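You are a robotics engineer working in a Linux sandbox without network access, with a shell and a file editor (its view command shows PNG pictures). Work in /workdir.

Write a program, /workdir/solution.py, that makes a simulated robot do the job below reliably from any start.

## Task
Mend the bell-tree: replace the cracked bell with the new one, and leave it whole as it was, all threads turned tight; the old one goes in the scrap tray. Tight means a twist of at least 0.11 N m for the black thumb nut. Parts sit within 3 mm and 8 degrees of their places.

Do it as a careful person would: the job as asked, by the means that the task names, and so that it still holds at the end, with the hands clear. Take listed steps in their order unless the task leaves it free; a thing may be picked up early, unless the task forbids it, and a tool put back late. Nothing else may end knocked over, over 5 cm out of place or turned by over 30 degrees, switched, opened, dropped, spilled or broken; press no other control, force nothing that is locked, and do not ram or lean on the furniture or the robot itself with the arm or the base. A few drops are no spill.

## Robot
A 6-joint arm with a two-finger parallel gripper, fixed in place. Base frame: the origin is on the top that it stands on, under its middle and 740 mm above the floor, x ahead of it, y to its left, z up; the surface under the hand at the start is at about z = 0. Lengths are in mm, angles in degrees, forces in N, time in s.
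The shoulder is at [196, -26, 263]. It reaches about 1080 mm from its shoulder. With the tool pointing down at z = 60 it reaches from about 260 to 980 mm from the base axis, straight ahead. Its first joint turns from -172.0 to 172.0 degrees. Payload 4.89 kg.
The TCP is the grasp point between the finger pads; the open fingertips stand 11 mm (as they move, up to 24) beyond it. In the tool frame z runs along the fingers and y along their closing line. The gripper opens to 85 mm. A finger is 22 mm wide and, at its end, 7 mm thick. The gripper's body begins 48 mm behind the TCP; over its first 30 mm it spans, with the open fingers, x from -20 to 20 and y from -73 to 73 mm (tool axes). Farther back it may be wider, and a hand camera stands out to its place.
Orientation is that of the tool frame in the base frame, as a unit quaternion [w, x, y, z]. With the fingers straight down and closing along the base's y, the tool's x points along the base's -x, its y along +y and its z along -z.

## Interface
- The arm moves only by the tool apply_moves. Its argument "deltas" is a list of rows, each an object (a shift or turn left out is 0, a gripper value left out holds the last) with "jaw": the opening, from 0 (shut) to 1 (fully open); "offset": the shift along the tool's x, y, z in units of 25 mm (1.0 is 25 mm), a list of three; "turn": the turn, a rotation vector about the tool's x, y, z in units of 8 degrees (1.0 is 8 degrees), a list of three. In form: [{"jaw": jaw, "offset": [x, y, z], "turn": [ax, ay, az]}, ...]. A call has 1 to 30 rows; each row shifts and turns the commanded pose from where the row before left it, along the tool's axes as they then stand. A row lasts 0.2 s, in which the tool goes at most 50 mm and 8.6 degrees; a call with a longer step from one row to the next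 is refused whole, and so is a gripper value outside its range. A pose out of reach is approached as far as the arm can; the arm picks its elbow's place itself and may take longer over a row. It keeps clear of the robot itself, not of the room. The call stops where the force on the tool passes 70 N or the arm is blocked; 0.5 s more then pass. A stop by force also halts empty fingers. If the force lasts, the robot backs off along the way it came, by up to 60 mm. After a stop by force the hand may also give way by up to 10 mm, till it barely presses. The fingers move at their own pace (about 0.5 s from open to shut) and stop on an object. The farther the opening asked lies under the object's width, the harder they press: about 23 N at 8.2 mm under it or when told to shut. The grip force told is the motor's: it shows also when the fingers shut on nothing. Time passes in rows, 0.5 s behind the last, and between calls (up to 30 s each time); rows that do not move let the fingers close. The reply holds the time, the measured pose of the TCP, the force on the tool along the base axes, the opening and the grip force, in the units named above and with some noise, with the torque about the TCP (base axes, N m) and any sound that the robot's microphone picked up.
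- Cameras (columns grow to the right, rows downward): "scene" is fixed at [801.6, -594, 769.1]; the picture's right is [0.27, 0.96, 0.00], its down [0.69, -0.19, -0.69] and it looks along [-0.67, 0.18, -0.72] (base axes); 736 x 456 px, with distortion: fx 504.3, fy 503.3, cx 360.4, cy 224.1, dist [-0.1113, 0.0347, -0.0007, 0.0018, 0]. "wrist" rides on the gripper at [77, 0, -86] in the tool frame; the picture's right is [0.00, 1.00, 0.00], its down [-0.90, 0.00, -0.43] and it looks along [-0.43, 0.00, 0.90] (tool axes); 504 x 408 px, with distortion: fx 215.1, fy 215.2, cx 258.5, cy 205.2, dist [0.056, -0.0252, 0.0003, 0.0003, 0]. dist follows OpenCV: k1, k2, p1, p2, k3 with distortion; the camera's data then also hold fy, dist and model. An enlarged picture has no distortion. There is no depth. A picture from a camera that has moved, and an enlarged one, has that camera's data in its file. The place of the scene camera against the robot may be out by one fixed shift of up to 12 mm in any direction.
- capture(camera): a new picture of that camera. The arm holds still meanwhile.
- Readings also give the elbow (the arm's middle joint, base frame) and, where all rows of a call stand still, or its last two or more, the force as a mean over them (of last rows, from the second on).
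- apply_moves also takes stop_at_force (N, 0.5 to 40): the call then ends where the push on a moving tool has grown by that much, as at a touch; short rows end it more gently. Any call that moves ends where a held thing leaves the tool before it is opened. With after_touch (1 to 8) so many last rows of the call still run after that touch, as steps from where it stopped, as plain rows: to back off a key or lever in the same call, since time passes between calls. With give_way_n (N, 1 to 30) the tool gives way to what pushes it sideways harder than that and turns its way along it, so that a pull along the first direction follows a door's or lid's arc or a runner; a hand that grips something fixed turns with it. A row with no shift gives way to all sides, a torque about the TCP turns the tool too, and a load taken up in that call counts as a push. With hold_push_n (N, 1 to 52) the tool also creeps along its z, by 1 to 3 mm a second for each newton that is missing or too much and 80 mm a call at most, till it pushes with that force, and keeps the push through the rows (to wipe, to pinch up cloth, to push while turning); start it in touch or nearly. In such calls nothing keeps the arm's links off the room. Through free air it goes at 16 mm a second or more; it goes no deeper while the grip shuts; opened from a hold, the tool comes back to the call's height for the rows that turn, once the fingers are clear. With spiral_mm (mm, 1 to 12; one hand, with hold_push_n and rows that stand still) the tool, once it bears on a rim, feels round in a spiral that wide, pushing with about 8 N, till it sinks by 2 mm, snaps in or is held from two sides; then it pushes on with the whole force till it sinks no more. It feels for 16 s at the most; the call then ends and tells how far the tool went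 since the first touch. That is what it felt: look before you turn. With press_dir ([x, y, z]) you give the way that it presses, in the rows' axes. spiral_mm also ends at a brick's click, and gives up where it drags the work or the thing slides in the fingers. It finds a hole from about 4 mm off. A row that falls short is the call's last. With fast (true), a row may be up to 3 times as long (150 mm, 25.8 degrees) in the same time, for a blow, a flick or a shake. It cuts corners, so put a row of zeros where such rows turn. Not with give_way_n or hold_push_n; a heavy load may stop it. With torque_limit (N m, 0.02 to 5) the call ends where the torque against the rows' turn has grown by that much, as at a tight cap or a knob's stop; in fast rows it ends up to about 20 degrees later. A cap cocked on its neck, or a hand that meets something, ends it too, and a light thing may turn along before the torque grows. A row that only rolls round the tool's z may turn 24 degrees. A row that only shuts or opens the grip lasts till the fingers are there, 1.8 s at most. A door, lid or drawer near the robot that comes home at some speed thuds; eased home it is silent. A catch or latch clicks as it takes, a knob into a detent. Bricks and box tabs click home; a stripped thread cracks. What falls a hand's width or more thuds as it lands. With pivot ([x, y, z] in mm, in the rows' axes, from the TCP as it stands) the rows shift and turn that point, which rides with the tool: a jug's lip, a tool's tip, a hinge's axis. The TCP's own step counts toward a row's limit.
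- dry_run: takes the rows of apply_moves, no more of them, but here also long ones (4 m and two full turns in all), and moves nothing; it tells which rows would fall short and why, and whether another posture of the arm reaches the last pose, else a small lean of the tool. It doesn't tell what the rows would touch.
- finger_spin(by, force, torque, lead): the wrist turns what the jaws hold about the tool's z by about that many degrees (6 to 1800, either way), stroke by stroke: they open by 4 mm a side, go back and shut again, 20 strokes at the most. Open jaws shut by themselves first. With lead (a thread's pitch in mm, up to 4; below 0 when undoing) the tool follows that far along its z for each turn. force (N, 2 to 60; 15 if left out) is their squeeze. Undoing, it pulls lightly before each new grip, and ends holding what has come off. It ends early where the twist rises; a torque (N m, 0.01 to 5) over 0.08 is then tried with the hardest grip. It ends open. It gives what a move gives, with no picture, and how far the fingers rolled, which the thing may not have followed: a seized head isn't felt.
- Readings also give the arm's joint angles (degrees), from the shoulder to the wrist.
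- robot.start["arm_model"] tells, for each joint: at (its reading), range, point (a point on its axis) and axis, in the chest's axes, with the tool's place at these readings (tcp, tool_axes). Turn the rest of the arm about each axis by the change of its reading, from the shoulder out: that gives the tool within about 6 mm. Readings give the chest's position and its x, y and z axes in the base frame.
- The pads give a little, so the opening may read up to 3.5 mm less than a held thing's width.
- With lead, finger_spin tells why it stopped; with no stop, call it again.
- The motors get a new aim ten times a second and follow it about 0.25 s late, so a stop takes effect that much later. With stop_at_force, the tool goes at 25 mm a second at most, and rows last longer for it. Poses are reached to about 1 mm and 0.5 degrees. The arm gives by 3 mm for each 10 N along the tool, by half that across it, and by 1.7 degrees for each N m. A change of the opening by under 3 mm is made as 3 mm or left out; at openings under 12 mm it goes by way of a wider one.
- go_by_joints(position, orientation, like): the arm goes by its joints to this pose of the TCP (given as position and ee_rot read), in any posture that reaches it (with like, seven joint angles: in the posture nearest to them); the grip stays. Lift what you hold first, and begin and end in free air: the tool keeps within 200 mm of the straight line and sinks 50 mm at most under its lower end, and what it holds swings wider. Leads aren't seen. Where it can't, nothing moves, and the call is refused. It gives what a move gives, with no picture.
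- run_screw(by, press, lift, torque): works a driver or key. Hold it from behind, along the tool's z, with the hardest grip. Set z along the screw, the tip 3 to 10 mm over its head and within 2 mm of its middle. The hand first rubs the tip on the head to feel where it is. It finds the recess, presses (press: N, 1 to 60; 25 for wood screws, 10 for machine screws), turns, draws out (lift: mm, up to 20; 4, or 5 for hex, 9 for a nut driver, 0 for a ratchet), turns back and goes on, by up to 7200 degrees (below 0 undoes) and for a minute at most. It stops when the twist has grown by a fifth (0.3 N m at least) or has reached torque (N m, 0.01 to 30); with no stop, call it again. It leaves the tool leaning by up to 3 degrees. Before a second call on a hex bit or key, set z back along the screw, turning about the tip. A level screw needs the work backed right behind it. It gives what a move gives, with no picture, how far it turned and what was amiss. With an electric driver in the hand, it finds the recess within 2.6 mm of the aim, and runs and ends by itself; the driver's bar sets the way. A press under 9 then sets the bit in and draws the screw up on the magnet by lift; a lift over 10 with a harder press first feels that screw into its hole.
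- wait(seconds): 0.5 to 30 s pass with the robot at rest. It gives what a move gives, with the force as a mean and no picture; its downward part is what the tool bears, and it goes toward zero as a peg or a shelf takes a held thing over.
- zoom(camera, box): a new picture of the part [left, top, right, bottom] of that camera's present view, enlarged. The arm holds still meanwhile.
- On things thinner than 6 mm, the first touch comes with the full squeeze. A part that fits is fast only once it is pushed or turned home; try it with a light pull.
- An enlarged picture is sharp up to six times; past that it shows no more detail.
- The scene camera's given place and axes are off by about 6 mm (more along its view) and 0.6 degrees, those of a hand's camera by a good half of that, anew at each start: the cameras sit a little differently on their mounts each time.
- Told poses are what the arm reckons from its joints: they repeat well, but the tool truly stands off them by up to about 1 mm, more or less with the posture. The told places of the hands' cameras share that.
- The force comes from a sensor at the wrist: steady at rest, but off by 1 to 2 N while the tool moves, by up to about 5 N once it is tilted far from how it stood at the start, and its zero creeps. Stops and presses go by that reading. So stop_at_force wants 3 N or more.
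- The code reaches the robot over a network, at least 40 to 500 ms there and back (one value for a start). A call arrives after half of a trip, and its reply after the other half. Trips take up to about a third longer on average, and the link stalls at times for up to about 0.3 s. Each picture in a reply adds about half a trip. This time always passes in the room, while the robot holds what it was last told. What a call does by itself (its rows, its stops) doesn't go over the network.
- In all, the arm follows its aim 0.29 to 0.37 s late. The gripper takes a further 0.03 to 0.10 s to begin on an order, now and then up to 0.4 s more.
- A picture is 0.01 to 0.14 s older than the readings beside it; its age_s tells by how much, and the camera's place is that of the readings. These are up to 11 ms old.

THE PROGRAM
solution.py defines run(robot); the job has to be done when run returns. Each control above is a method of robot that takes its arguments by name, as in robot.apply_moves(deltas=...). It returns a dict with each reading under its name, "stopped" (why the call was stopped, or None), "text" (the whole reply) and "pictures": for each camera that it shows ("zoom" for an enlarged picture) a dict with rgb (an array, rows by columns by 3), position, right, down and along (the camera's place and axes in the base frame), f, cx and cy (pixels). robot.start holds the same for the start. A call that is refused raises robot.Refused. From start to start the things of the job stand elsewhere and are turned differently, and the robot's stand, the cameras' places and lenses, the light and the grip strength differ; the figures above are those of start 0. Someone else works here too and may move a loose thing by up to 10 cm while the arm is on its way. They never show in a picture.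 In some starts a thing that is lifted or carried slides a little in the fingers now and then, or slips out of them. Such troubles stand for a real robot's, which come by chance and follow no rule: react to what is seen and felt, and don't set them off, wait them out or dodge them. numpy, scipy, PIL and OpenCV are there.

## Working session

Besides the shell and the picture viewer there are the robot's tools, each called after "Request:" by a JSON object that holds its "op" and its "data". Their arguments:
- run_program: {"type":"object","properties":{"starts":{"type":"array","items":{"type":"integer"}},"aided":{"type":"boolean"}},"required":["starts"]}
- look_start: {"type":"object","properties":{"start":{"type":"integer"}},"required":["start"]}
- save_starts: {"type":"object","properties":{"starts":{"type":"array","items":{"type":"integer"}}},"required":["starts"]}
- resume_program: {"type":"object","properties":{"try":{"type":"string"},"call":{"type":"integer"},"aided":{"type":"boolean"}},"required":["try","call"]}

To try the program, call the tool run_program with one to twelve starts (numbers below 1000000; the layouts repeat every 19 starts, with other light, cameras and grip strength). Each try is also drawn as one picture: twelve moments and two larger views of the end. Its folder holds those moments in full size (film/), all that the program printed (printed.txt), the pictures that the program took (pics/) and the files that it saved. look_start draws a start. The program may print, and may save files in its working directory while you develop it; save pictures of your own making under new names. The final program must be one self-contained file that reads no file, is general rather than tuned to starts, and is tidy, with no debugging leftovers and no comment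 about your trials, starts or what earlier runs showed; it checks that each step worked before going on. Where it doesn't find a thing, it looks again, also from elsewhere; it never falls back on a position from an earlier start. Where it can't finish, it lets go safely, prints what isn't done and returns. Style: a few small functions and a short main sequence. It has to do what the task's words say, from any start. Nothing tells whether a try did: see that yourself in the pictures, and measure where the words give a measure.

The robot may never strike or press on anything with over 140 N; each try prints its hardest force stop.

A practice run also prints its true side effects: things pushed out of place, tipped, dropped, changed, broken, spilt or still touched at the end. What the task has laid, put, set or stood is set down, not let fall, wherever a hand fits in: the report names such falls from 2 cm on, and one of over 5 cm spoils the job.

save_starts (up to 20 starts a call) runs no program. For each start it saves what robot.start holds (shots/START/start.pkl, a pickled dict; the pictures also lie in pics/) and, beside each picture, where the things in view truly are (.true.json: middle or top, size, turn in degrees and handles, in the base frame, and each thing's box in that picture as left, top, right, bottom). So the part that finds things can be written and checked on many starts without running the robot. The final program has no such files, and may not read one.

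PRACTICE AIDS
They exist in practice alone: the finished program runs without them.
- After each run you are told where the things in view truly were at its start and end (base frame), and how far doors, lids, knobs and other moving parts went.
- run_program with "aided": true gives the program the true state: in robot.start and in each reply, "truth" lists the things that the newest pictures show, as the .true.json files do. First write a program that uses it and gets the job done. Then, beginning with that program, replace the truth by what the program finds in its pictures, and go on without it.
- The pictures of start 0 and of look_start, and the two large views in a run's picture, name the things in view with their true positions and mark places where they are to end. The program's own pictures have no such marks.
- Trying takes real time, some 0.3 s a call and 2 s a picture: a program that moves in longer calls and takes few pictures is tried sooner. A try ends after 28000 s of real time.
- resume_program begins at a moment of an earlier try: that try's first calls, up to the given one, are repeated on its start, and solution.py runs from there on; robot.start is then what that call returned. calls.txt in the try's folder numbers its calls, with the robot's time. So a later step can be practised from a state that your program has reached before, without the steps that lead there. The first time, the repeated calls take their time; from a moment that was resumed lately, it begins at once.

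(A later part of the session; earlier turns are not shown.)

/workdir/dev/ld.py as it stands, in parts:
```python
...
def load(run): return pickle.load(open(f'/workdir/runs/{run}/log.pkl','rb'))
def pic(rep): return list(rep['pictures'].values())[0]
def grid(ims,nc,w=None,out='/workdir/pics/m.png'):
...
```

```bash
cd /workdir; ls; ls dev runs shots | head -100; cat dev/base.py; cat dev/vis.py
```

```text
dev
pics
runs
shots
solution.py
start0
dev:
D.pkl
base.py
cal.py
ld.py
mont.py
t1.py
t2.py
t3.py
t4.py
t5.py
vis.py

runs:
002_start6
003_start6
004_start6
006_start1
006_start10
006_start13
006_start17
006_start2
006_start4
006_start7
006_start8
007_start8

shots:
0
1
10
11
12
13
14
15
16
17
18
19
2
20
21
22
23
24
25
26
27
28
29
3
30
31
32
33
34
35
36
37
38
4
5
6
7
8
9
import numpy as np, cv2, pickle
from scipy.spatial.transform import Rotation as Rot

def rot_of(q):
    return Rot.from_quat([q[1], q[2], q[3], q[0]])

def down(yaw, lean=0.0):
    """fingers down; the camera (tool x) toward heading yaw; lean>0: hand leans toward the camera side"""
    return Rot.from_euler('z', yaw, degrees=True) * Rot.from_euler('y', lean, degrees=True) * Rot.from_euler('x', 180, degrees=True)

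class Arm:
    def __init__(s, robot):
        s.r = robot
        s.last = robot.start
        s.p = np.array(robot.start['position'], float)
        s.R = rot_of(robot.start['ee_rot'])
    def note(s, rep, tag=''):
        s.last = rep
        extra = ' ; '.join(l for l in rep['text'].split('\n') if not l.startswith(('chest', 'elbow', 'time', 'position', 'ee_rot', 'force:', 'ft_t', 'gripper_w', 'grasp_f', 'joint')))
        print(tag, 't', rep['time'], 'p', rep['position'], 'F', rep['force'], 'T', rep['ft_torque'], 'w', rep['gripper_width'], 'g', rep['grasp_force'], extra)
        return rep
    def sync(s):
        s.p = np.array(s.last['position'], float); s.R = rot_of(s.last['ee_rot'])
    def rows(s, p, R, step=45., turn=8.0, jaw=None):
        p = np.array(p, float)
        rv = (s.R.inv() * R).as_rotvec()
        n = int(max(1, np.ceil(np.linalg.norm(p - s.p) / step), np.ceil(np.degrees(np.linalg.norm(rv)) / turn)))
        out = []; Rk = s.R
        for k in range(n):
            row = {'offset': (Rk.inv().apply((p - s.p) / n) / 25).tolist(), 'turn': (np.degrees(rv) / n / 8).tolist()}
            if jaw is not None: row['jaw'] = jaw / 85
            out.append(row); Rk = Rk * Rot.from_rotvec(rv / n)
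        return out
    def go(s, p, R=None, step=45., turn=8.0, jaw=None, rest=0, tag='go', **kw):
        R = s.R if R is None else R
        rows = s.rows(p, R, step, turn, jaw) + [{}] * rest
        for k in range(0, len(rows), 30):
            rep = s.note(s.r.apply_moves(deltas=rows[k:k + 30], **kw), tag)
            if rep['stopped']:
                s.sync(); return rep
        s.p = np.array(p, float); s.R = R
        return rep
    def jaw(s, mm, n=1):
        return s.note(s.r.apply_moves(deltas=[{'jaw': mm / 85}] + [{}] * n), 'jaw')
def thing(rep, name):
    return [t for t in rep['truth'] if t['name'] == name]

def show(rep, *names):
    for t in rep['truth']:
        if any(n in t['name'] for n in names): print('   ', t['name'], t.get('centre'), t['size'], 'yaw', t['yaw'], 'tilt', t.get('tilt'), t.get('foot_top_z'))

def project(pic, P):
    d = np.atleast_2d(P) - pic['position']
    x, y = d @ pic['right'] / (d @ pic['along']), d @ pic['down'] / (d @ pic['along'])
    if 'dist' in pic:
        k = pic['dist']; r2 = x * x + y * y; g = 1 + k[0] * r2 + k[1] * r2 ** 2
        x, y = x * g, y * g
    return np.c_[pic['f'] * x + pic['cx'], pic.get('fy', pic['f']) * y + pic['cy']]

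def wzoom(a, P, span):
    cam = {'position': a.p + a.R.apply([77, 0, -86]), 'right': a.R.apply([0, 1, 0]), 'down': a.R.apply([-.9023, 0, -.431]), 'along': a.R.apply([-.431, 0, .9023]), 'f': 215.1, 'cx': 252, 'cy': 204}
    u, v = project(cam, np.array(P, float))[0]
    h = max(34, 215 * span / 2 / ((np.array(P) - cam['position']) @ cam['along'])); w = h * 504 / 408
    return a.r.zoom(camera='wrist', box=[int(u - w), int(v - h), int(u + w), int(v + h)])

SC6 = {'position': np.array([438.3, 296.2, 731. ]), 'right': np.array([-0.9631,  0.2692,  0.]), 'down': np.array([ 0.1506,  0.5388, -0.8289]), 'along': np.array([-0.2231, -0.7983, -0.5594]), 'f': 560.5, 'cx': 368, 'cy': 228}
def szoom(a, P, span, cam=SC6):
    u, v = project(cam, np.array(P, float))[0]
    h = max(38, cam['f'] * span / 2 / ((np.array(P) - cam['position']) @ cam['along'])); w = h * 736 / 456
    return a.r.zoom(camera='scene', box=[int(u - w), int(v - h), int(u + w), int(v + h)])
import numpy as np, cv2
from scipy.optimize import least_squares
from scipy.spatial import cKDTree
from scipy.spatial.transform import Rotation
UP = np.array([0.0, 0.0, 1.0])

def unit(v):
    return np.asarray(v, float) / np.linalg.norm(v, axis=-1, keepdims=True)

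def across(axis):
    """Two unit vectors at right angles to an axis and to each other."""
    first = unit(np.cross(axis, UP if abs(axis[2]) < 0.7 else [0.0, 1.0, 0.0]))
    return np.array([first, np.cross(axis, first)])

def spokes(count, axis=UP):
    turn = np.linspace(0, 2 * np.pi, count, endpoint=False)
    return np.c_[np.cos(turn), np.sin(turn)] @ across(axis)

class View:
    def __init__(self, picture, mount=np.zeros(6)):
        self.picture, self.rgb = picture, picture["rgb"]
        self.focal = np.array([picture["f"], picture.get("fy", picture["f"])])
        self.centre = np.array([picture["cx"], picture["cy"]])
        self.dist = picture.get("dist", np.zeros(5))
        self.remount(mount)
        self._edges = None

    def remount(self, mount):
        told = np.array([self.picture[key] for key in ("right", "down", "along")]).T
        self.eye = self.picture["position"] + told @ mount[:3]
        self.axes = told @ Rotation.from_rotvec(mount[3:], degrees=True).as_matrix()

    def project(self, points):
        local = (np.asarray(points, float) - self.eye) @ self.axes
        flat = local[..., :2] / np.maximum(local[..., 2:], 1.0)
        r2 = np.minimum((flat ** 2).sum(-1, keepdims=True), 2.5)
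        return flat * (1 + self.dist[0] * r2 + self.dist[1] * r2 ** 2) * self.focal + self.centre

    def scale(self, point):
        return self.focal[0] / ((point - self.eye) @ self.axes[:, 2])

    @property
    def edges(self):
        if self._edges is None:
            lab = cv2.cvtColor((self.rgb / 255).astype(np.float32) ** 0.8, cv2.COLOR_RGB2Lab)
            lab = cv2.GaussianBlur(lab * np.float32([1, 1.7, 1.7]), (0, 0), 1.2)
            gx, gy = cv2.Sobel(lab, -1, 1, 0), cv2.Sobel(lab, -1, 0, 1)
            cos2, sin2 = (gx * gx - gy * gy).sum(2), 2 * (gx * gy).sum(2)
            strength, angle = np.hypot(cos2, sin2) ** 0.5, np.arctan2(sin2, cos2) / 2
            grain = max(np.percentile(strength, 35), 2.0)
            gain = 20 * strength / grain
            ridge = cv2.Canny(np.int16(gain * np.cos(angle)), np.int16(gain * np.sin(angle)), 50, 80, L2gradient=True)
            sharp = strength > 1.6 * cv2.morphologyEx(strength, cv2.MORPH_OPEN, np.ones((9, 9)))
            rows, cols = np.nonzero((ridge > 0) & sharp)
            faint = 1 - strength / cv2.dilate(strength + 1e-3, np.ones((15, 15)))
            self._edges = np.c_[cols, rows], angle[rows, cols], faint[rows, cols]
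        return self._edges

class Shape:
    def __init__(self, profile, bore, lip):
        self.profile, self.bore, self.lip = np.array(profile, float), bore, lip
        self.radius, self.height = self.profile.max(0)

    def contour(self, view, middle, axis):
        """Points of the outline and of the bore's rims that the view shows, from the middle, with tangents."""
        ring = spokes(120, axis)
        levels = self.profile[:, 1] - self.height / 2
        skin = (self.profile[:, 0, None, None] * ring + levels[:, None, None] * axis).reshape(-1, 3)
        pixels = view.project(middle + skin)
        hull = cv2.convexHull(pixels.astype(np.float32), returnPoints=False)[:, 0]
        hull = np.r_[hull, hull[0]]
        arc = np.r_[0, np.linalg.norm(np.diff(pixels[hull], axis=0), axis=1).cumsum()]
        even = np.linspace(0, arc[-1], 72, endpoint=False)
        loops = [np.array([np.interp(even, arc, column) for column in skin[hull].T]).T]
        keep = [np.ones(72, bool)]
        if self.bore:
            side = np.sign((view.eye - middle) @ axis)
            far, near = sorted([self.height / 2, self.height / 2 - self.lip], key=lambda z: z * side)
            for level in (near, far):
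                rim = self.bore * spokes(36, axis) + level * axis
                sight = unit(view.eye - middle - rim)
                passing = rim + sight * ((near - level) / (sight @ axis))[:, None] - near * axis
                loops.append(rim)
                keep.append((np.linalg.norm(passing, axis=1) < self.bore + (0.01 if level == near else -0.3)) & (abs(sight @ axis) > 0.4))
        normals = []
        for loop in loops:
            px = view.project(middle + loop)
            along = np.roll(px, -1, 0) - np.roll(px, 1, 0)
            normals.append(np.arctan2(-along[:, 0], along[:, 1]))
        keep = np.concatenate(keep)
        return np.concatenate(loops)[keep], np.concatenate(normals)[keep]

def lifted(pixels, angles, faint, reach):
    return np.c_[pixels / reach, 1.5 * np.cos(2 * angles), 1.5 * np.sin(2 * angles), 0.7 * faint]

def match(view, shape, middle, axis, reach_mm):
    offsets, angles = shape.contour(view, middle, axis)
    reach = max(reach_mm * view.scale(middle), 2.0)
    pixels = view.edges[0]
    gap, index = cKDTree(lifted(*view.edges, reach)).query(lifted(view.project(middle + offsets), angles, 0 * angles, reach))
    found = gap < 1
    return offsets[found], pixels[index[found]], np.c_[np.cos(angles), np.sin(angles)][found], found.mean()

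def fit(views, shape, middle, axis, slack=(10, 10, 10), tilt_slack=10.0, reaches=(3, 2, 1.2, 0.8, 0.5)):
    first_middle, first_axis = middle, axis
    for reach in reaches:
        pairs = [match(view, shape, middle, axis, reach) for view in views]
        sideways = across(axis)
        def misfit(step):
            turn = Rotation.from_rotvec(step[3:] @ sideways, degrees=True)
            gaps = [((view.project(middle + step[:3] + turn.apply(offsets)) - pixels) * normals).sum(1) / view.scale(middle)
                    for view, (offsets, pixels, normals, _) in zip(views, pairs)]
            gaps = np.concatenate(gaps)
            return np.r_[gaps / np.hypot(1, gaps / reach * 4) ** 0.5 / 0.7, (middle + step[:3] - first_middle) / slack,
                         np.degrees(turn.apply(axis) - first_axis) / tilt_slack]
        step = least_squares(misfit, np.zeros(5), max_nfev=6).x
        middle, axis = middle + step[:3], Rotation.from_rotvec(step[3:] @ sideways, degrees=True).apply(axis)
    return middle, axis, [match(view, shape, middle, axis, 0.5)[3] for view in views]

def vote(view, shape, middle, axis, reach_mm):
    scale = view.scale(middle)
    cell = max(1.2 * scale, 2)
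    offsets, angles = shape.contour(view, middle, axis)
    pixels, edge_angles, _ = view.edges
    point, edge = np.nonzero(np.cos(2 * (angles[:, None] - edge_angles)) > 0.9)
    shifts = (pixels[edge] - view.project(middle + offsets)[point]) / cell
    size = int(reach_mm * scale / cell) + 2
    near = np.hypot(*shifts.T) < size - 1
    bins = np.floor(shifts[near]).astype(int) + size
    votes = np.zeros((len(offsets), 2 * size + 1, 2 * size + 1), bool)
    for du, dv in np.ndindex(2, 2):
        votes[point[near], bins[:, 0] + du, bins[:, 1] + dv] = True
    share = votes.mean(0)
    best = np.array(np.unravel_index(share.argmax(), share.shape)) - size
    moved = middle + view.axes[:, :2] @ best * cell / scale
    return view.eye + (moved - view.eye) * (middle[2] - view.eye[2]) / (moved[2] - view.eye[2]), share.max()

def draw(view, shape, middle, axis, im=None):
    if im is None:
        im = view.rgb.copy(); e = view.edges[0]; im[e[:, 1], e[:, 0]] = (0, 255, 255)
    for u in view.project(middle + shape.contour(view, middle, axis)[0]): cv2.circle(im, tuple(np.round(u).astype(int)), 1, (255, 0, 0), -1)
    return im
```

```bash
cd /workdir; cat dev/t5.py; cat dev/ld.py; cat dev/mont.py; cat solution.py; nproc; free -g
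```

```text
from cal import *
from vis import *
import time
np.set_printoptions(suppress=True,linewidth=200,precision=2)
def bell(R,z0=11,k=0.45,bore=3.35,H=22):
    t=np.linspace(0,np.pi/2,9)
    return Shape(np.r_[[[R,0]],np.c_[R*(k+(1-k)*np.cos(t)),z0+(H-z0)*np.sin(t)]],bore,2)
NUT=Shape([(7.3,0),(14.1,6.5),(14.1,14),(13.1,15)],3.3,15)
BASE=Shape([(55,0),(55,11)],0,0)
def calib2(L,idx,verbose=True):
    c=np.array(thing(L[0][1],'bell tree stand')[0]['centre'])*[1,1,0]
    vs=[View(pic(r)) for t,r in L if t=='nut']; obs=[]
    for i in idx:
        v=vs[i]
        for sh,z in ((NUT,189.5),(BASE,5.5)):
            m,s=vote(v,sh,c+[3,-3,z],UP,15)
            m,a,q=fit([v],sh,m,UP,slack=(30,30,30),tilt_slack=0.01)
            if q[0]>0.55: obs.append((v,z,(m-v.eye)@v.axes,i,q[0]))
    def res(x):
        out=[]
        for v,z,loc,i,q in obs:
            v.remount(x[3:]); e=(x[:3]+[0,0,z]-v.eye)@v.axes-loc; d=unit(loc)
            out.append(np.r_[across(d)@e,e@d])
        return np.array(out)
    W=np.array([[5,5,1/(np.linalg.norm(o[2])/(14 if o[1]>100 else 55)*0.15)] for o in obs])
    r=least_squares(lambda x:np.r_[(res(x)*W).ravel(),x[2]/0.7,x[3:6]/3,x[6:9]/0.3],np.r_[c,np.zeros(6)],loss='soft_l1')
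    if verbose:
        print((r.x[:3]-c),r.x[3:])
        if verbose>1:
            print('   ',' '.join(f"{o[3]}{'n' if o[1]>100 else 'b'}:q{o[4]:.2f},{np.hypot(*e[:2]):.2f},{e[2]:.1f}" for o,e in zip(obs,res(r.x))))
    return r.x
if __name__=='__main__':
    D=[]
    for s in (1,2,4,7,8,10,13,17):
        L=load(f'006_start{s}')
        x=calib2(L,range(8),2)
        vs=[View(pic(r),x[3:]) for t,r in L if t=='bell']
        T=thing(L[-1][1],'new bell')[0]; c=np.array(T['centre'])
        sh=bell(28.6)
        axes=[UP]+list(unit(UP+0.3*spokes(8)))
        vo=[vote(vs[1],sh,c+[6,5,0],a,20) for a in axes]; k=np.argmax([v[1] for v in vo])
        m,a,q=fit(vs[1:2],sh,vo[k][0],axes[k])
        m,a,q=fit(vs,sh,m,a)
        print(s,m-c,round(np.degrees(np.arccos(a[2])),1),T['tilt'],np.array(q))
        D.append([vs,m,a,c,T['tilt']])
    from scipy.optimize import minimize
    def bell2(P):
        R,R1,z0,k,bore=P; t=np.linspace(0,np.pi/2,9)
        return Shape(np.r_[[[R,0]],np.c_[R1*(k+(1-k)*np.cos(t)),z0+(22-z0)*np.sin(t)]],bore,2)
    P=np.array([28.5,28,9,.45,3.35])
    for it in range(6):
        for d in D:
            d[1][2]=d[3][2]
            d[1],d[2],q=fit(d[0],bell2(P),d[1],d[2],slack=(10,10,0.05),reaches=(2,1.2,0.8,.5))
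        def cost(P):
            out=[]
            for vs,m,a,c,t in D:
                for v in vs[1:]:
                    o,px,n,q=match(v,bell2(P),m,a,1.0)
                    g=((v.project(m+o)-px)*n).sum(1)/v.scale(m)
                    out.append(np.minimum(g*g,0.16).mean()*q+(1-q)*.16)
            return np.mean(out)
        r=minimize(cost,P,method='Nelder-Mead',options=dict(maxfev=60,initial_simplex=np.r_[[P],P+np.diag([.2,.2,1,.1,.1])])); P=r.x; print(P,r.fun**.5)
    r=[fit(vs,bell2(P),m,a,reaches=(1.5,0.8,.5)) for vs,m,a,c,t in D]
    print(np.mean([x[2] for x in r],0),np.array([x[0][2]-d[3][2] for x,d in zip(r,D)]),np.array([np.degrees(np.arccos(x[1][2]))-d[4] for x,d in zip(r,D)]))
import pickle, numpy as np, cv2, glob
from PIL import Image
def load(run): return pickle.load(open(f'/workdir/runs/{run}/log.pkl','rb'))
def pic(rep): return list(rep['pictures'].values())[0]
def grid(ims,nc,w=None,out='/workdir/pics/m.png'):
    ims=[np.dstack([i]*3) if i.ndim==2 else i for i in ims]
    ims=[np.ascontiguousarray(i.astype(np.uint8)) for i in ims]
    if w: ims=[cv2.resize(i,(w,int(i.shape[0]*w/i.shape[1])),interpolation=cv2.INTER_AREA) for i in ims]
    H=max(i.shape[0] for i in ims);W=max(i.shape[1] for i in ims)
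    M=np.zeros((H*((len(ims)+nc-1)//nc),W*min(nc,len(ims)),3),np.uint8)
    for j,i in enumerate(ims): M[(j//nc)*H:(j//nc)*H+i.shape[0],(j%nc)*W:(j%nc)*W+i.shape[1]]=i
    Image.fromarray(M).save(out)
import sys,glob
from PIL import Image, ImageDraw
def mont(files,out,nc=3,w=None):
    ims=[Image.open(f).convert('RGB') for f in files]
    if w: ims=[i.resize((w,int(i.height*w/i.width)),Image.LANCZOS) for i in ims]
    W=max(i.width for i in ims);H=max(i.height for i in ims)
    M=Image.new('RGB',(W*min(nc,len(ims)),H*((len(ims)+nc-1)//nc)))
    d=ImageDraw.Draw(M)
    for j,i in enumerate(ims):
        M.paste(i,((j%nc)*W,(j//nc)*H)); d.text(((j%nc)*W+3,(j//nc)*H+3),files[j].replace('runs/','').replace('pics/',''),fill=(255,0,255))
    M.save(out)
if __name__=='__main__':
    nc=int(sys.argv[1]); w=int(sys.argv[2])
    mont(sys.argv[3:],'/workdir/pics/m.png',nc,w)
import numpy as np, cv2, pickle
from scipy.spatial.transform import Rotation as Rot

def rot_of(q):
    return Rot.from_quat([q[1], q[2], q[3], q[0]])

def down(yaw, lean=0.0):
    """fingers down; the camera (tool x) toward heading yaw; lean>0: hand leans toward the camera side"""
    return Rot.from_euler('z', yaw, degrees=True) * Rot.from_euler('y', lean, degrees=True) * Rot.from_euler('x', 180, degrees=True)

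class Arm:
    def __init__(s, robot):
        s.r = robot
        s.last = robot.start
        s.p = np.array(robot.start['position'], float)
        s.R = rot_of(robot.start['ee_rot'])
    def note(s, rep, tag=''):
        s.last = rep
        extra = ' ; '.join(l for l in rep['text'].split('\n') if not l.startswith(('chest', 'elbow', 'time', 'position', 'ee_rot', 'force:', 'ft_t', 'gripper_w', 'grasp_f', 'joint')))
        print(tag, 't', rep['time'], 'p', rep['position'], 'F', rep['force'], 'T', rep['ft_torque'], 'w', rep['gripper_width'], 'g', rep['grasp_force'], extra)
        return rep
    def sync(s):
        s.p = np.array(s.last['position'], float); s.R = rot_of(s.last['ee_rot'])
    def rows(s, p, R, step=45., turn=8.0, jaw=None):
        p = np.array(p, float)
        rv = (s.R.inv() * R).as_rotvec()
        n = int(max(1, np.ceil(np.linalg.norm(p - s.p) / step), np.ceil(np.degrees(np.linalg.norm(rv)) / turn)))
        out = []; Rk = s.R
        for k in range(n):
            row = {'offset': (Rk.inv().apply((p - s.p) / n) / 25).tolist(), 'turn': (np.degrees(rv) / n / 8).tolist()}
            if jaw is not None: row['jaw'] = jaw / 85
            out.append(row); Rk = Rk * Rot.from_rotvec(rv / n)
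        return out
    def go(s, p, R=None, step=45., turn=8.0, jaw=None, rest=0, tag='go', **kw):
        R = s.R if R is None else R
        rows = s.rows(p, R, step, turn, jaw) + [{}] * rest
        for k in range(0, len(rows), 30):
            rep = s.note(s.r.apply_moves(deltas=rows[k:k + 30], **kw), tag)
            if rep['stopped']:
                s.sync(); return rep
        s.p = np.array(p, float); s.R = R
        return rep
    def jaw(s, mm, n=1):
        return s.note(s.r.apply_moves(deltas=[{'jaw': mm / 85}] + [{}] * n), 'jaw')
def thing(rep, name):
    return [t for t in rep['truth'] if t['name'] == name]

def show(rep, *names):
    for t in rep['truth']:
        if any(n in t['name'] for n in names): print('   ', t['name'], t.get('centre'), t['size'], 'yaw', t['yaw'], 'tilt', t.get('tilt'), t.get('foot_top_z'))

def project(pic, P):
    d = np.atleast_2d(P) - pic['position']
    x, y = d @ pic['right'] / (d @ pic['along']), d @ pic['down'] / (d @ pic['along'])
    if 'dist' in pic:
        k = pic['dist']; r2 = x * x + y * y; g = 1 + k[0] * r2 + k[1] * r2 ** 2
        x, y = x * g, y * g
    return np.c_[pic['f'] * x + pic['cx'], pic.get('fy', pic['f']) * y + pic['cy']]

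def wzoom(a, P, span):
    cam = {'position': a.p + a.R.apply([77, 0, -86]), 'right': a.R.apply([0, 1, 0]), 'down': a.R.apply([-.9023, 0, -.431]), 'along': a.R.apply([-.431, 0, .9023]), 'f': 215.1, 'cx': 252, 'cy': 204}
    u, v = project(cam, np.array(P, float))[0]
    h = max(34, 215 * span / 2 / ((np.array(P) - cam['position']) @ cam['along'])); w = h * 504 / 408
    return a.r.zoom(camera='wrist', box=[int(u - w), int(v - h), int(u + w), int(v + h)])

SC6 = {'position': np.array([438.3, 296.2, 731. ]), 'right': np.array([-0.9631,  0.2692,  0.]), 'down': np.array([ 0.1506,  0.5388, -0.8289]), 'along': np.array([-0.2231, -0.7983, -0.5594]), 'f': 560.5, 'cx': 368, 'cy': 228}
def szoom(a, P, span, cam=SC6):
    u, v = project(cam, np.array(P, float))[0]
    h = max(38, cam['f'] * span / 2 / ((np.array(P) - cam['position']) @ cam['along'])); w = h * 736 / 456
    return a.r.zoom(camera='scene', box=[int(u - w), int(v - h), int(u + w), int(v + h)])

def run(robot):
    import time
    a = Arm(robot)
    a.note = lambda rep, tag='': (setattr(a, 'last', rep), rep)[1]
    a.go([219, -521, 245], down(92, -39))
    out = open('out.txt', 'w')
    for b in ([-20, -309], [145, -335]):
      for lean in (-39, -20, 0):
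        line = ''
        for dH in range(-150, 151, 30):
            H = np.degrees(np.arctan2(b[1], b[0] - 60)) + 180 - 22 + dH
            p, R = a.p, a.R
            rows = []
            for q, Q in (([b[0] / 2 + 110, b[1] / 2 - 260, 245], down((H + 92) / 2, lean / 2 - 20)), ([*b, 245], down(H, lean)), ([*b, 30], down(H, lean))):
                rows += a.rows(q, Q, 1000, 1000); a.p, a.R = np.array(q, float), Q
            a.p, a.R = p, R
            t = time.time()
            r = robot.dry_run(deltas=rows)
            print(b, lean, dH, round(time.time() - t, 1), {k: v for k, v in r.items() if k != 'truth'}, file=out)
2
               total        used        free      shared  buff/cache   available
Mem:               3           0           3           0           0           3
Swap:              0           0           0
```

View /workdir/start0/pics/000_scene.png

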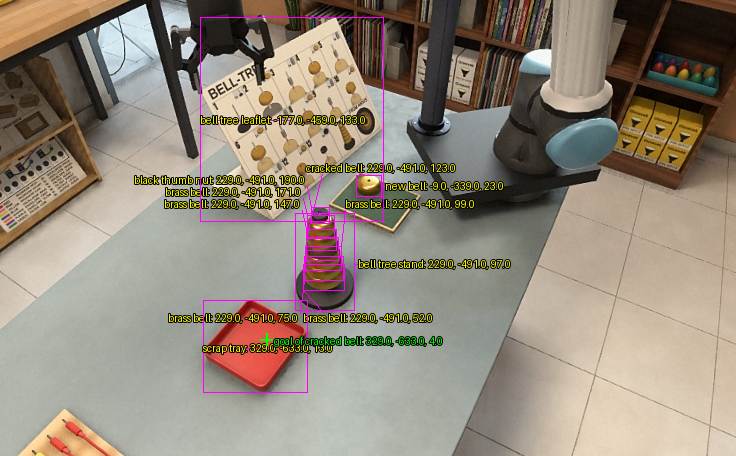

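```bash
cd /workdir; python dev/mont.py 5 400 $(for i in $(seq 0 18); do echo shots/$i/pics/000_wrist.png; done); ls shots/0 shots/0/pics; cat shots/0/pics/000_scene.true.json | python -c "
import json,sys
d=json.load(sys.stdin)
for t in (d if isinstance(d,list) else d.get('things',d)): print(t)"; cat runs/007_start8/out.txt | cut -c1-330 | sed -n '1p;3p;9p;10p;14p'
```

```text
shots/0:
pics
start.pkl

shots/0/pics:
000_scene.json
000_scene.png
000_scene.true.json
000_wrist.json
000_wrist.png
000_wrist.true.json
{'name': 'bell tree stand', 'centre': [229.0, -491.0, 97.0], 'size': [110.0, 110.0, 195.0], 'yaw': 146.0, 'tilt': 0, 'foot_top_z': [0.0, 195.0], 'box': [295, 213, 354, 310]}
{'name': 'brass bell', 'centre': [229.0, -491.0, 52.0], 'size': [76.0, 72.0, 22.0], 'yaw': 146.0, 'tilt': 0, 'foot_top_z': [41.0, 63.0], 'box': [303, 264, 344, 290]}
{'name': 'brass bell', 'centre': [229.0, -491.0, 75.0], 'size': [70.0, 66.0, 22.0], 'yaw': 146.0, 'tilt': 0, 'foot_top_z': [64.0, 86.0], 'box': [304, 256, 343, 280]}
{'name': 'brass bell', 'centre': [229.0, -491.0, 99.0], 'size': [64.0, 60.0, 22.0], 'yaw': 146.0, 'tilt': 0, 'foot_top_z': [88.0, 110.0], 'box': [305, 246, 341, 270]}
{'name': 'new bell', 'centre': [-9.0, -339.0, 23.0], 'size': [57.0, 55.0, 22.0], 'yaw': -120.0, 'tilt': 0, 'foot_top_z': [12.0, 34.0], 'box': [356, 175, 381, 196]}
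{'name': 'brass bell', 'centre': [229.0, -491.0, 147.0], 'size': [52.0, 50.0, 22.0], 'yaw': 146.0, 'tilt': 0, 'foot_top_z': [136.0, 158.0], 'box': [306, 229, 336, 250]}
{'name': 'brass bell', 'centre': [229.0, -491.0, 171.0], 'size': [47.0, 45.0, 22.0], 'yaw': 146.0, 'tilt': 0, 'foot_top_z': [160.0, 182.0], 'box': [307, 215, 334, 238]}
{'name': 'black thumb nut', 'centre': [229.0, -491.0, 190.0], 'size': [28.0, 28.0, 15.0], 'yaw': 146.0, 'tilt': 0, 'foot_top_z': [182.0, 197.0], 'box': [311, 207, 329, 223]}
{'name': 'cracked bell', 'centre': [229.0, -491.0, 123.0], 'size': [57.0, 55.0, 22.0], 'yaw': 146.0, 'tilt': 0, 'foot_top_z': [112.0, 134.0], 'box': [306, 237, 338, 260]}
{'name': 'scrap tray', 'top': [329.0, -633.0, 4.0], 'size': [124.0, 124.0], 'yaw': 135.0}
{'name': 'bell tree leaflet', 'centre': [-177.0, -459.0, 133.0], 'size': [420.0, 193.0, 265.0], 'yaw': 129.0, 'tilt': 0, 'foot_top_z': [0.0, 265.0], 'box': [200, 17, 383, 221]}
{'name': 'scrap tray', 'centre': [329.0, -633.0, 13.0], 'size': [130.0, 130.0, 25.0], 'yaw': 135.0, 'tilt': 0, 'foot_top_z': [0.0, 25.0], 'box': [203, 300, 307, 392]}
[-20, -309] -39 -150 1.1 {'stopped': None, 'text': "would fall short: row 1, 2, 3 (row 1: the arm would meet the robot's body; short by 38.0 mm and 22.0 degrees; no clear posture reaches the last pose from here)", 'would fall short': "row 1, 2, 3 (row 1: the arm would meet the robot's body; short by 38.0 mm and 22.0 degrees; no 
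[-20, -309] -39 -90 0.9 {'stopped': None, 'text': "would fall short: row 1, 2, 3 (row 1: the arm would meet the robot's body; short by 11.0 mm and 4.0 degrees; no clear posture reaches the last pose from here; it does with the tool turned by [1.0, -27.0, 13.0] degrees about the base axes)", 'would fall short': "row 1, 2, 3 (row 
[-20, -309] -39 90 0.5 {'stopped': None, 'text': 'every row is in reach', 'every row is in reach': '', 'pictures': {}}
[-20, -309] -39 120 0.5 {'stopped': None, 'text': 'every row is in reach', 'every row is in reach': '', 'pictures': {}}
[-20, -309] -20 -90 1.0 {'stopped': None, 'text': "would fall short: row 2, 3 (row 2: the arm would meet the robot's body; short by 159.0 mm and 65.0 degrees; no clear posture reaches the last pose from here)", 'would fall short': "row 2, 3 (row 2: the arm would meet the robot's body; short by 159.0 mm and 65.0 degrees; no clear
```

View /workdir/pics/m.png

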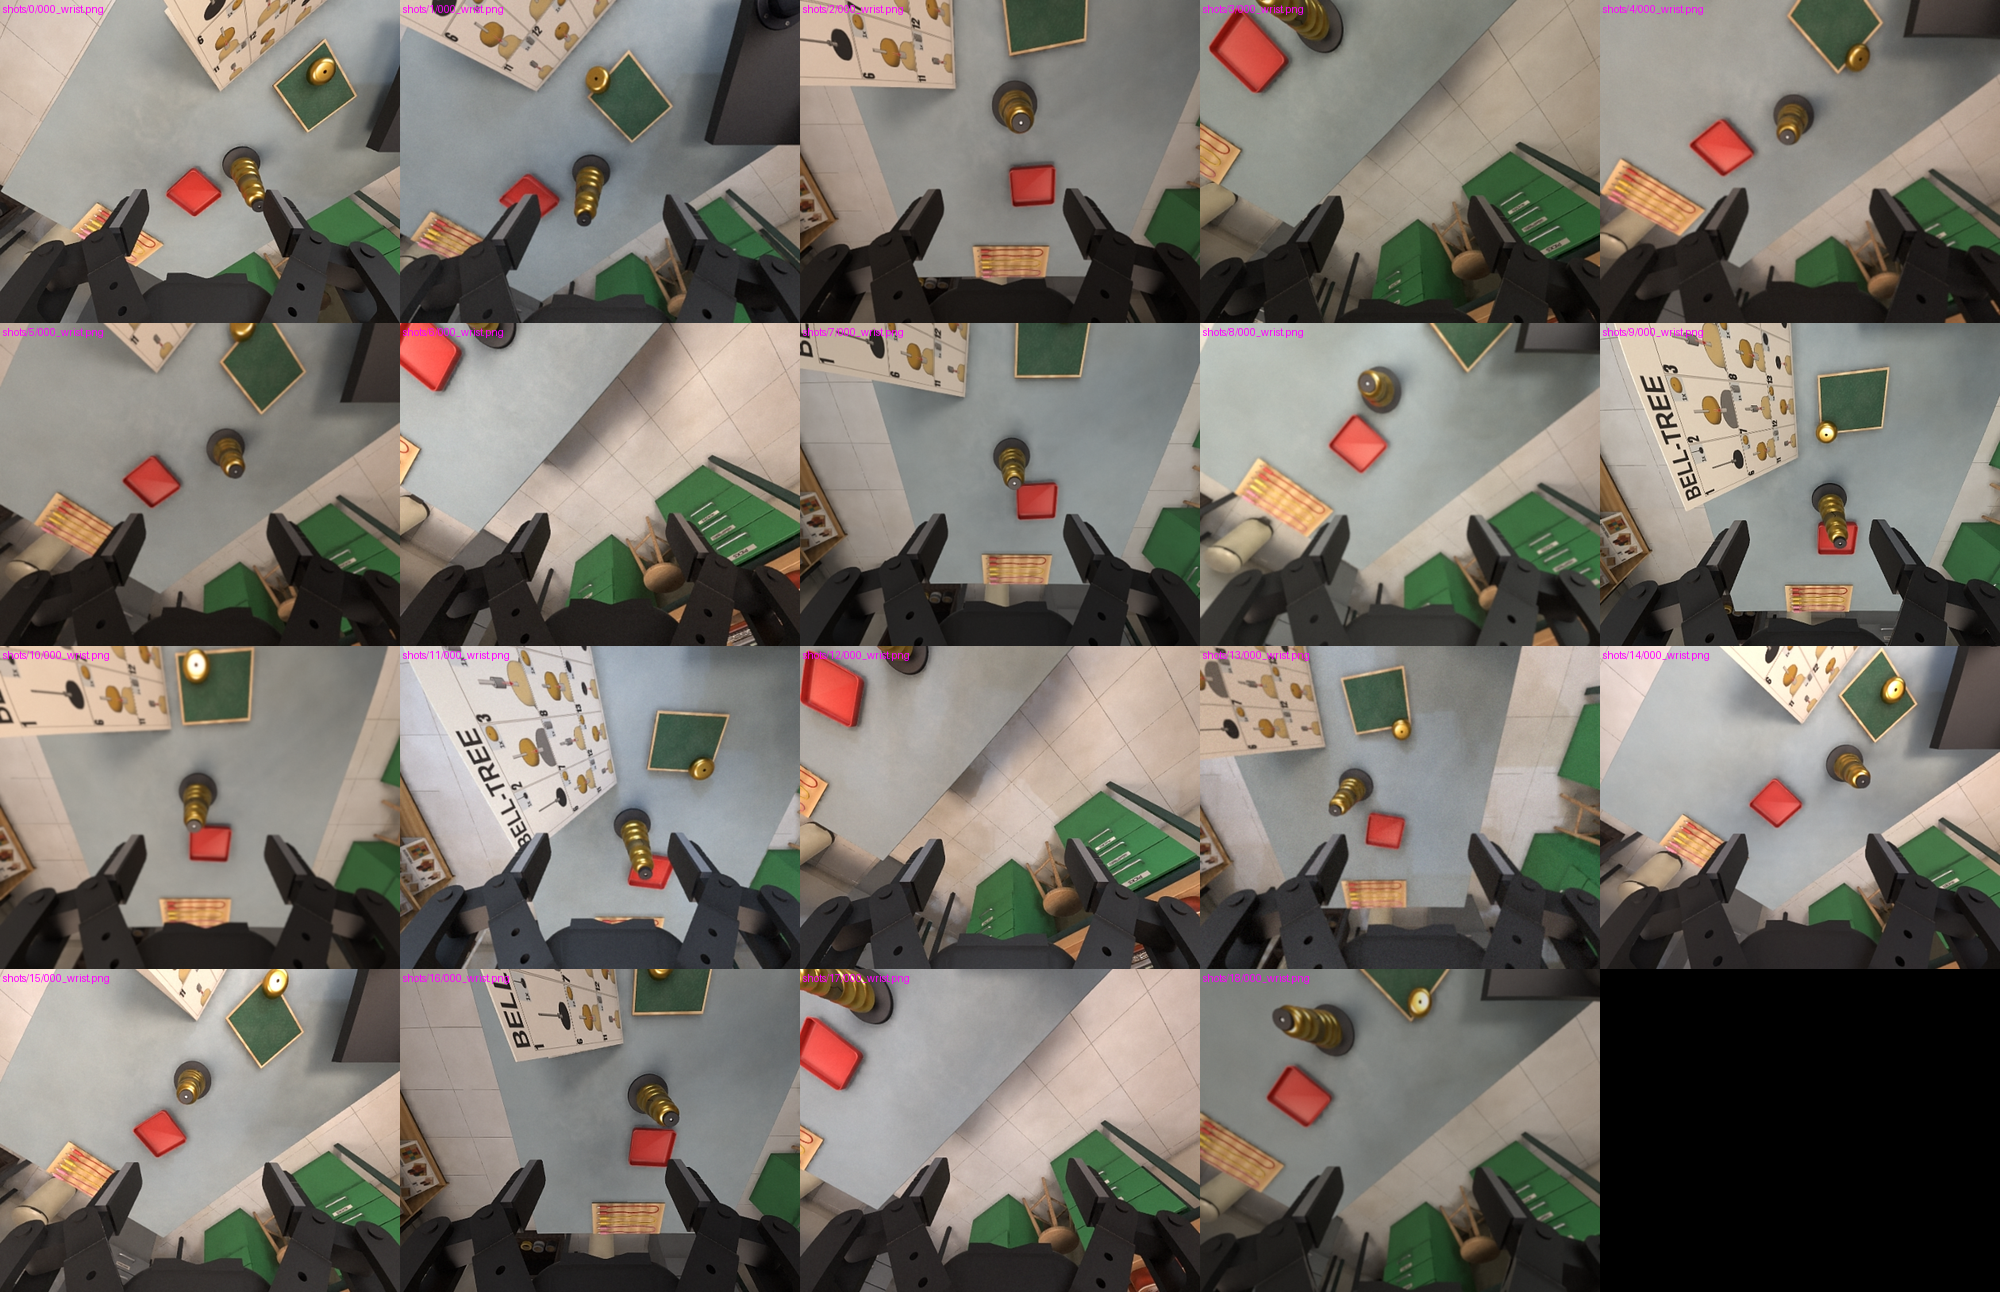

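```bash
cd /workdir; ls runs/004_start6/pics | tr '\n' ' '; python dev/mont.py 4 480 $(ls runs/004_start6/pics/*.png | grep -E '(019|036|043|046|053|059|062|069|075|079)'); python - <<'E'
import json,numpy as np
for s in range(19):
    d=json.load(open(f'/workdir/shots/{s}/pics/000_scene.true.json'))+json.load(open(f'/workdir/shots/{s}/pics/000_wrist.true.json'))+json.load(open(f'/workdir/shots/{s+19}/pics/000_scene.true.json'))+json.load(open(f'/workdir/shots/{s+19}/pics/000_wrist.true.json'))
    g=lambda n:[t for t in d if t['name']==n and 'centre' in t][0]
    print(s,*[ (n[-6:],[int(v) for v in g(n)['centre']],int(g(n)['yaw']),g(n)['tilt']) for n in ('bell tree stand','new bell','scrap tray','bell tree leaflet')], g('cracked bell')['centre'][2])
E
```

```text
017_zoom.json 017_zoom.png 019_zoom.json 019_zoom.png 020_zoom.json 020_zoom.png 026_zoom.json 026_zoom.png 030_zoom.json 030_zoom.png 034_zoom.json 034_zoom.png 036_zoom.json 036_zoom.png 043_zoom.json 043_zoom.png 046_zoom.json 046_zoom.png 050_zoom.json 050_zoom.png 053_zoom.json 053_zoom.png 059_zoom.json 059_zoom.png 062_zoom.json 062_zoom.png 067_zoom.json 067_zoom.png 069_zoom.json 069_zoom.png 075_zoom.json 075_zoom.png 079_zoom.json 079_zoom.png 083_zoom.json 083_zoom.png Traceback (most recent call last):
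  File "<stdin>", line 3, in <module>
TypeError: unsupported operand type(s) for +: 'dict' and 'dict'
```

View /workdir/pics/m.png

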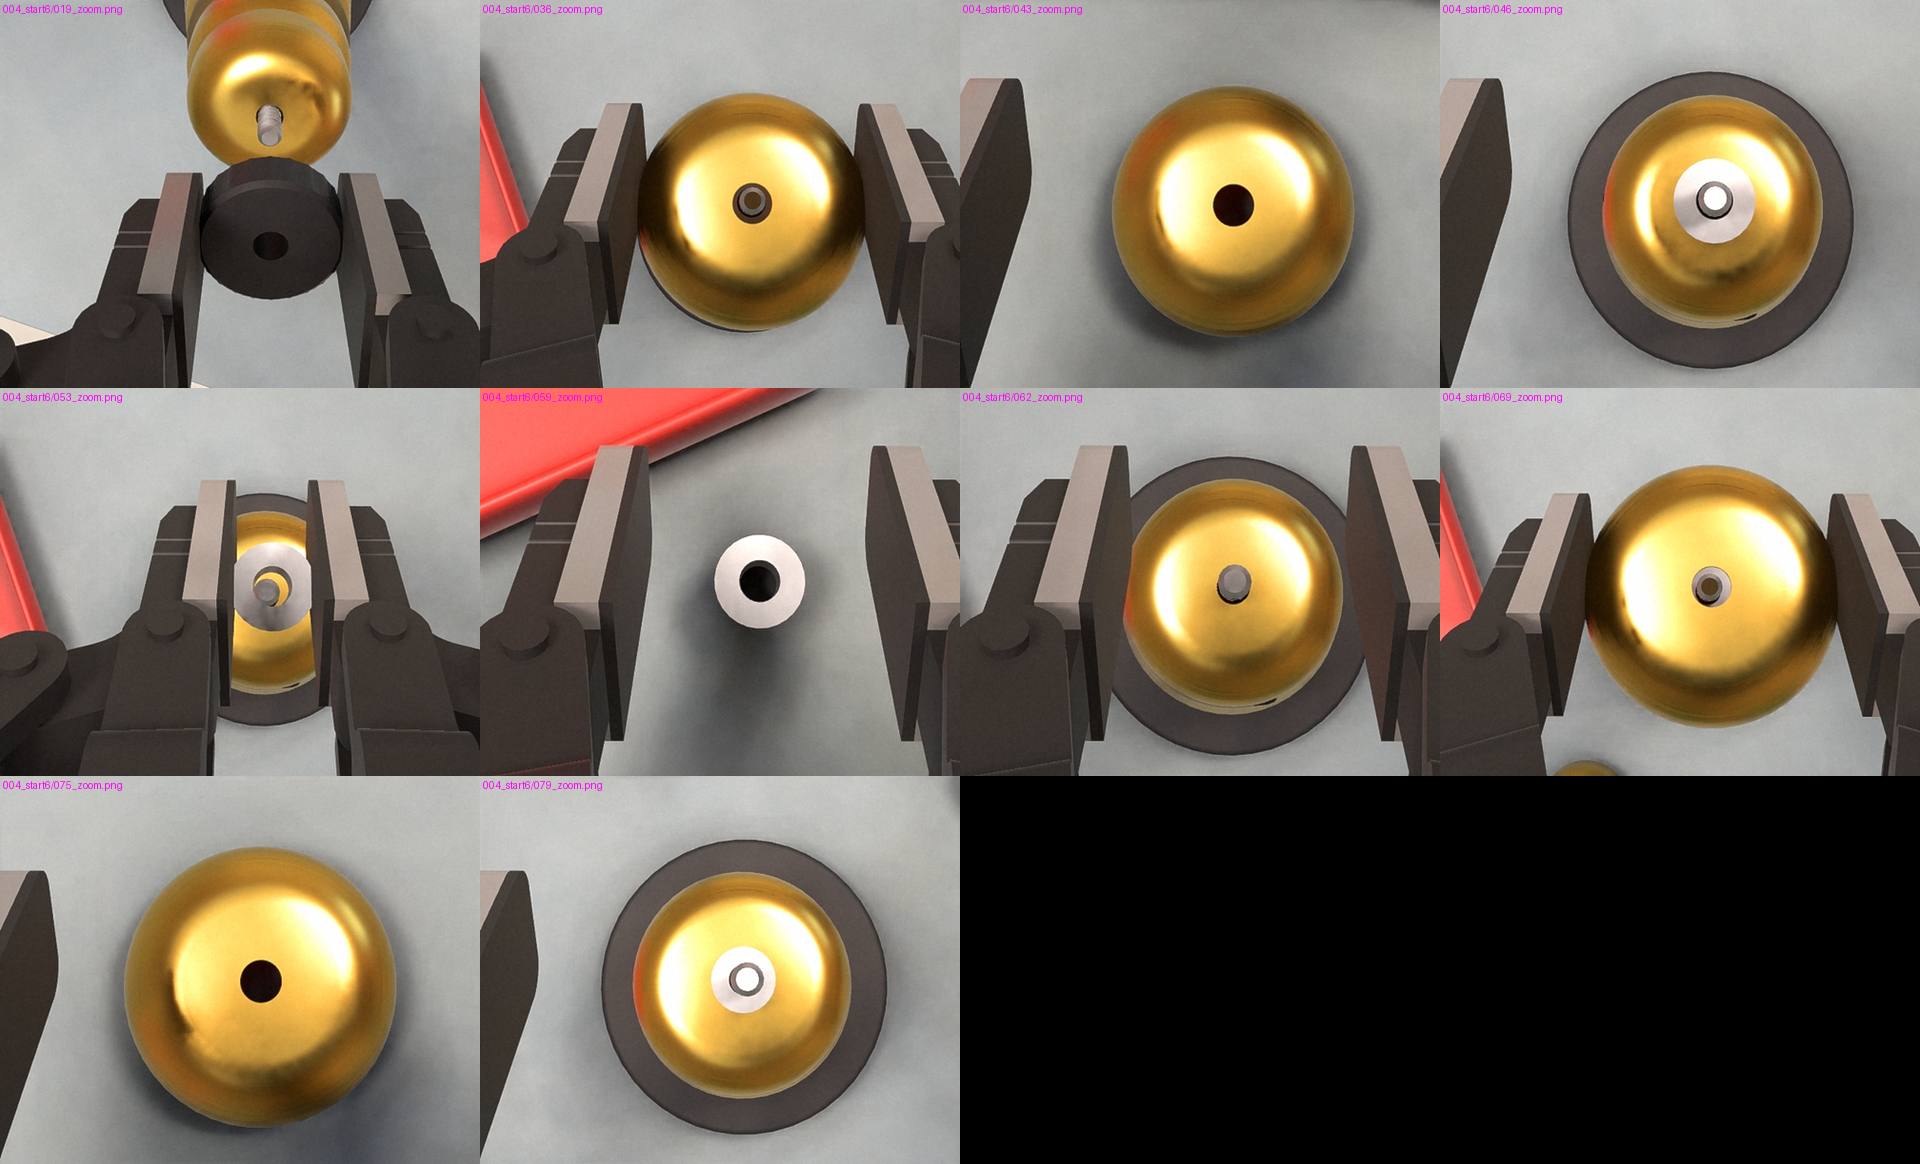

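```bash
cd /workdir; python - <<'E'
import json,numpy as np,pickle
for s in range(19):
    d=sum([json.load(open(f'/workdir/shots/{k}/pics/000_{c}.true.json'))['things'] for k in (s,s+19) for c in ('scene','wrist')],[])
    g=lambda n:[t for t in d if t['name']==n and 'centre' in t][0]
    print(s,*[ f"{n[-4:]}{[int(v) for v in g(n)['centre'][:2]]},{int(g(n)['yaw'])}" for n in ('bell tree stand','new bell','scrap tray','bell tree leaflet')], 'tilt',g('new bell')['tilt'],g('new bell')['centre'][2], g('cracked bell')['centre'][2])
st=pickle.load(open('/workdir/shots/0/start.pkl','rb'))
print({k:v for k,v in st.items() if k not in('pictures','text')})
print({k:v for k,v in st['pictures']['wrist'].items() if k!='rgb'})
E
python - <<'E'
import sys; sys.path.insert(0,'/workdir/dev')
from ld import *
ims=[]
for s in (1,2,8,17):
    L=load(f'006_start{s}')
    ims+=[pic(r)['rgb'] for t,r in L if t in('wide','bellwide')]
grid(ims,4,480)
E
```

```text
0 tand[229, -491],146 bell[-9, -339],-120 tray[329, -633],135 flet[-177, -459],129 tilt 0 23.0 123.0Traceback (most recent call last):
  File "<stdin>", line 5, in <module>
  File "<stdin>", line 4, in <lambda>
IndexError: list index out of range
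```

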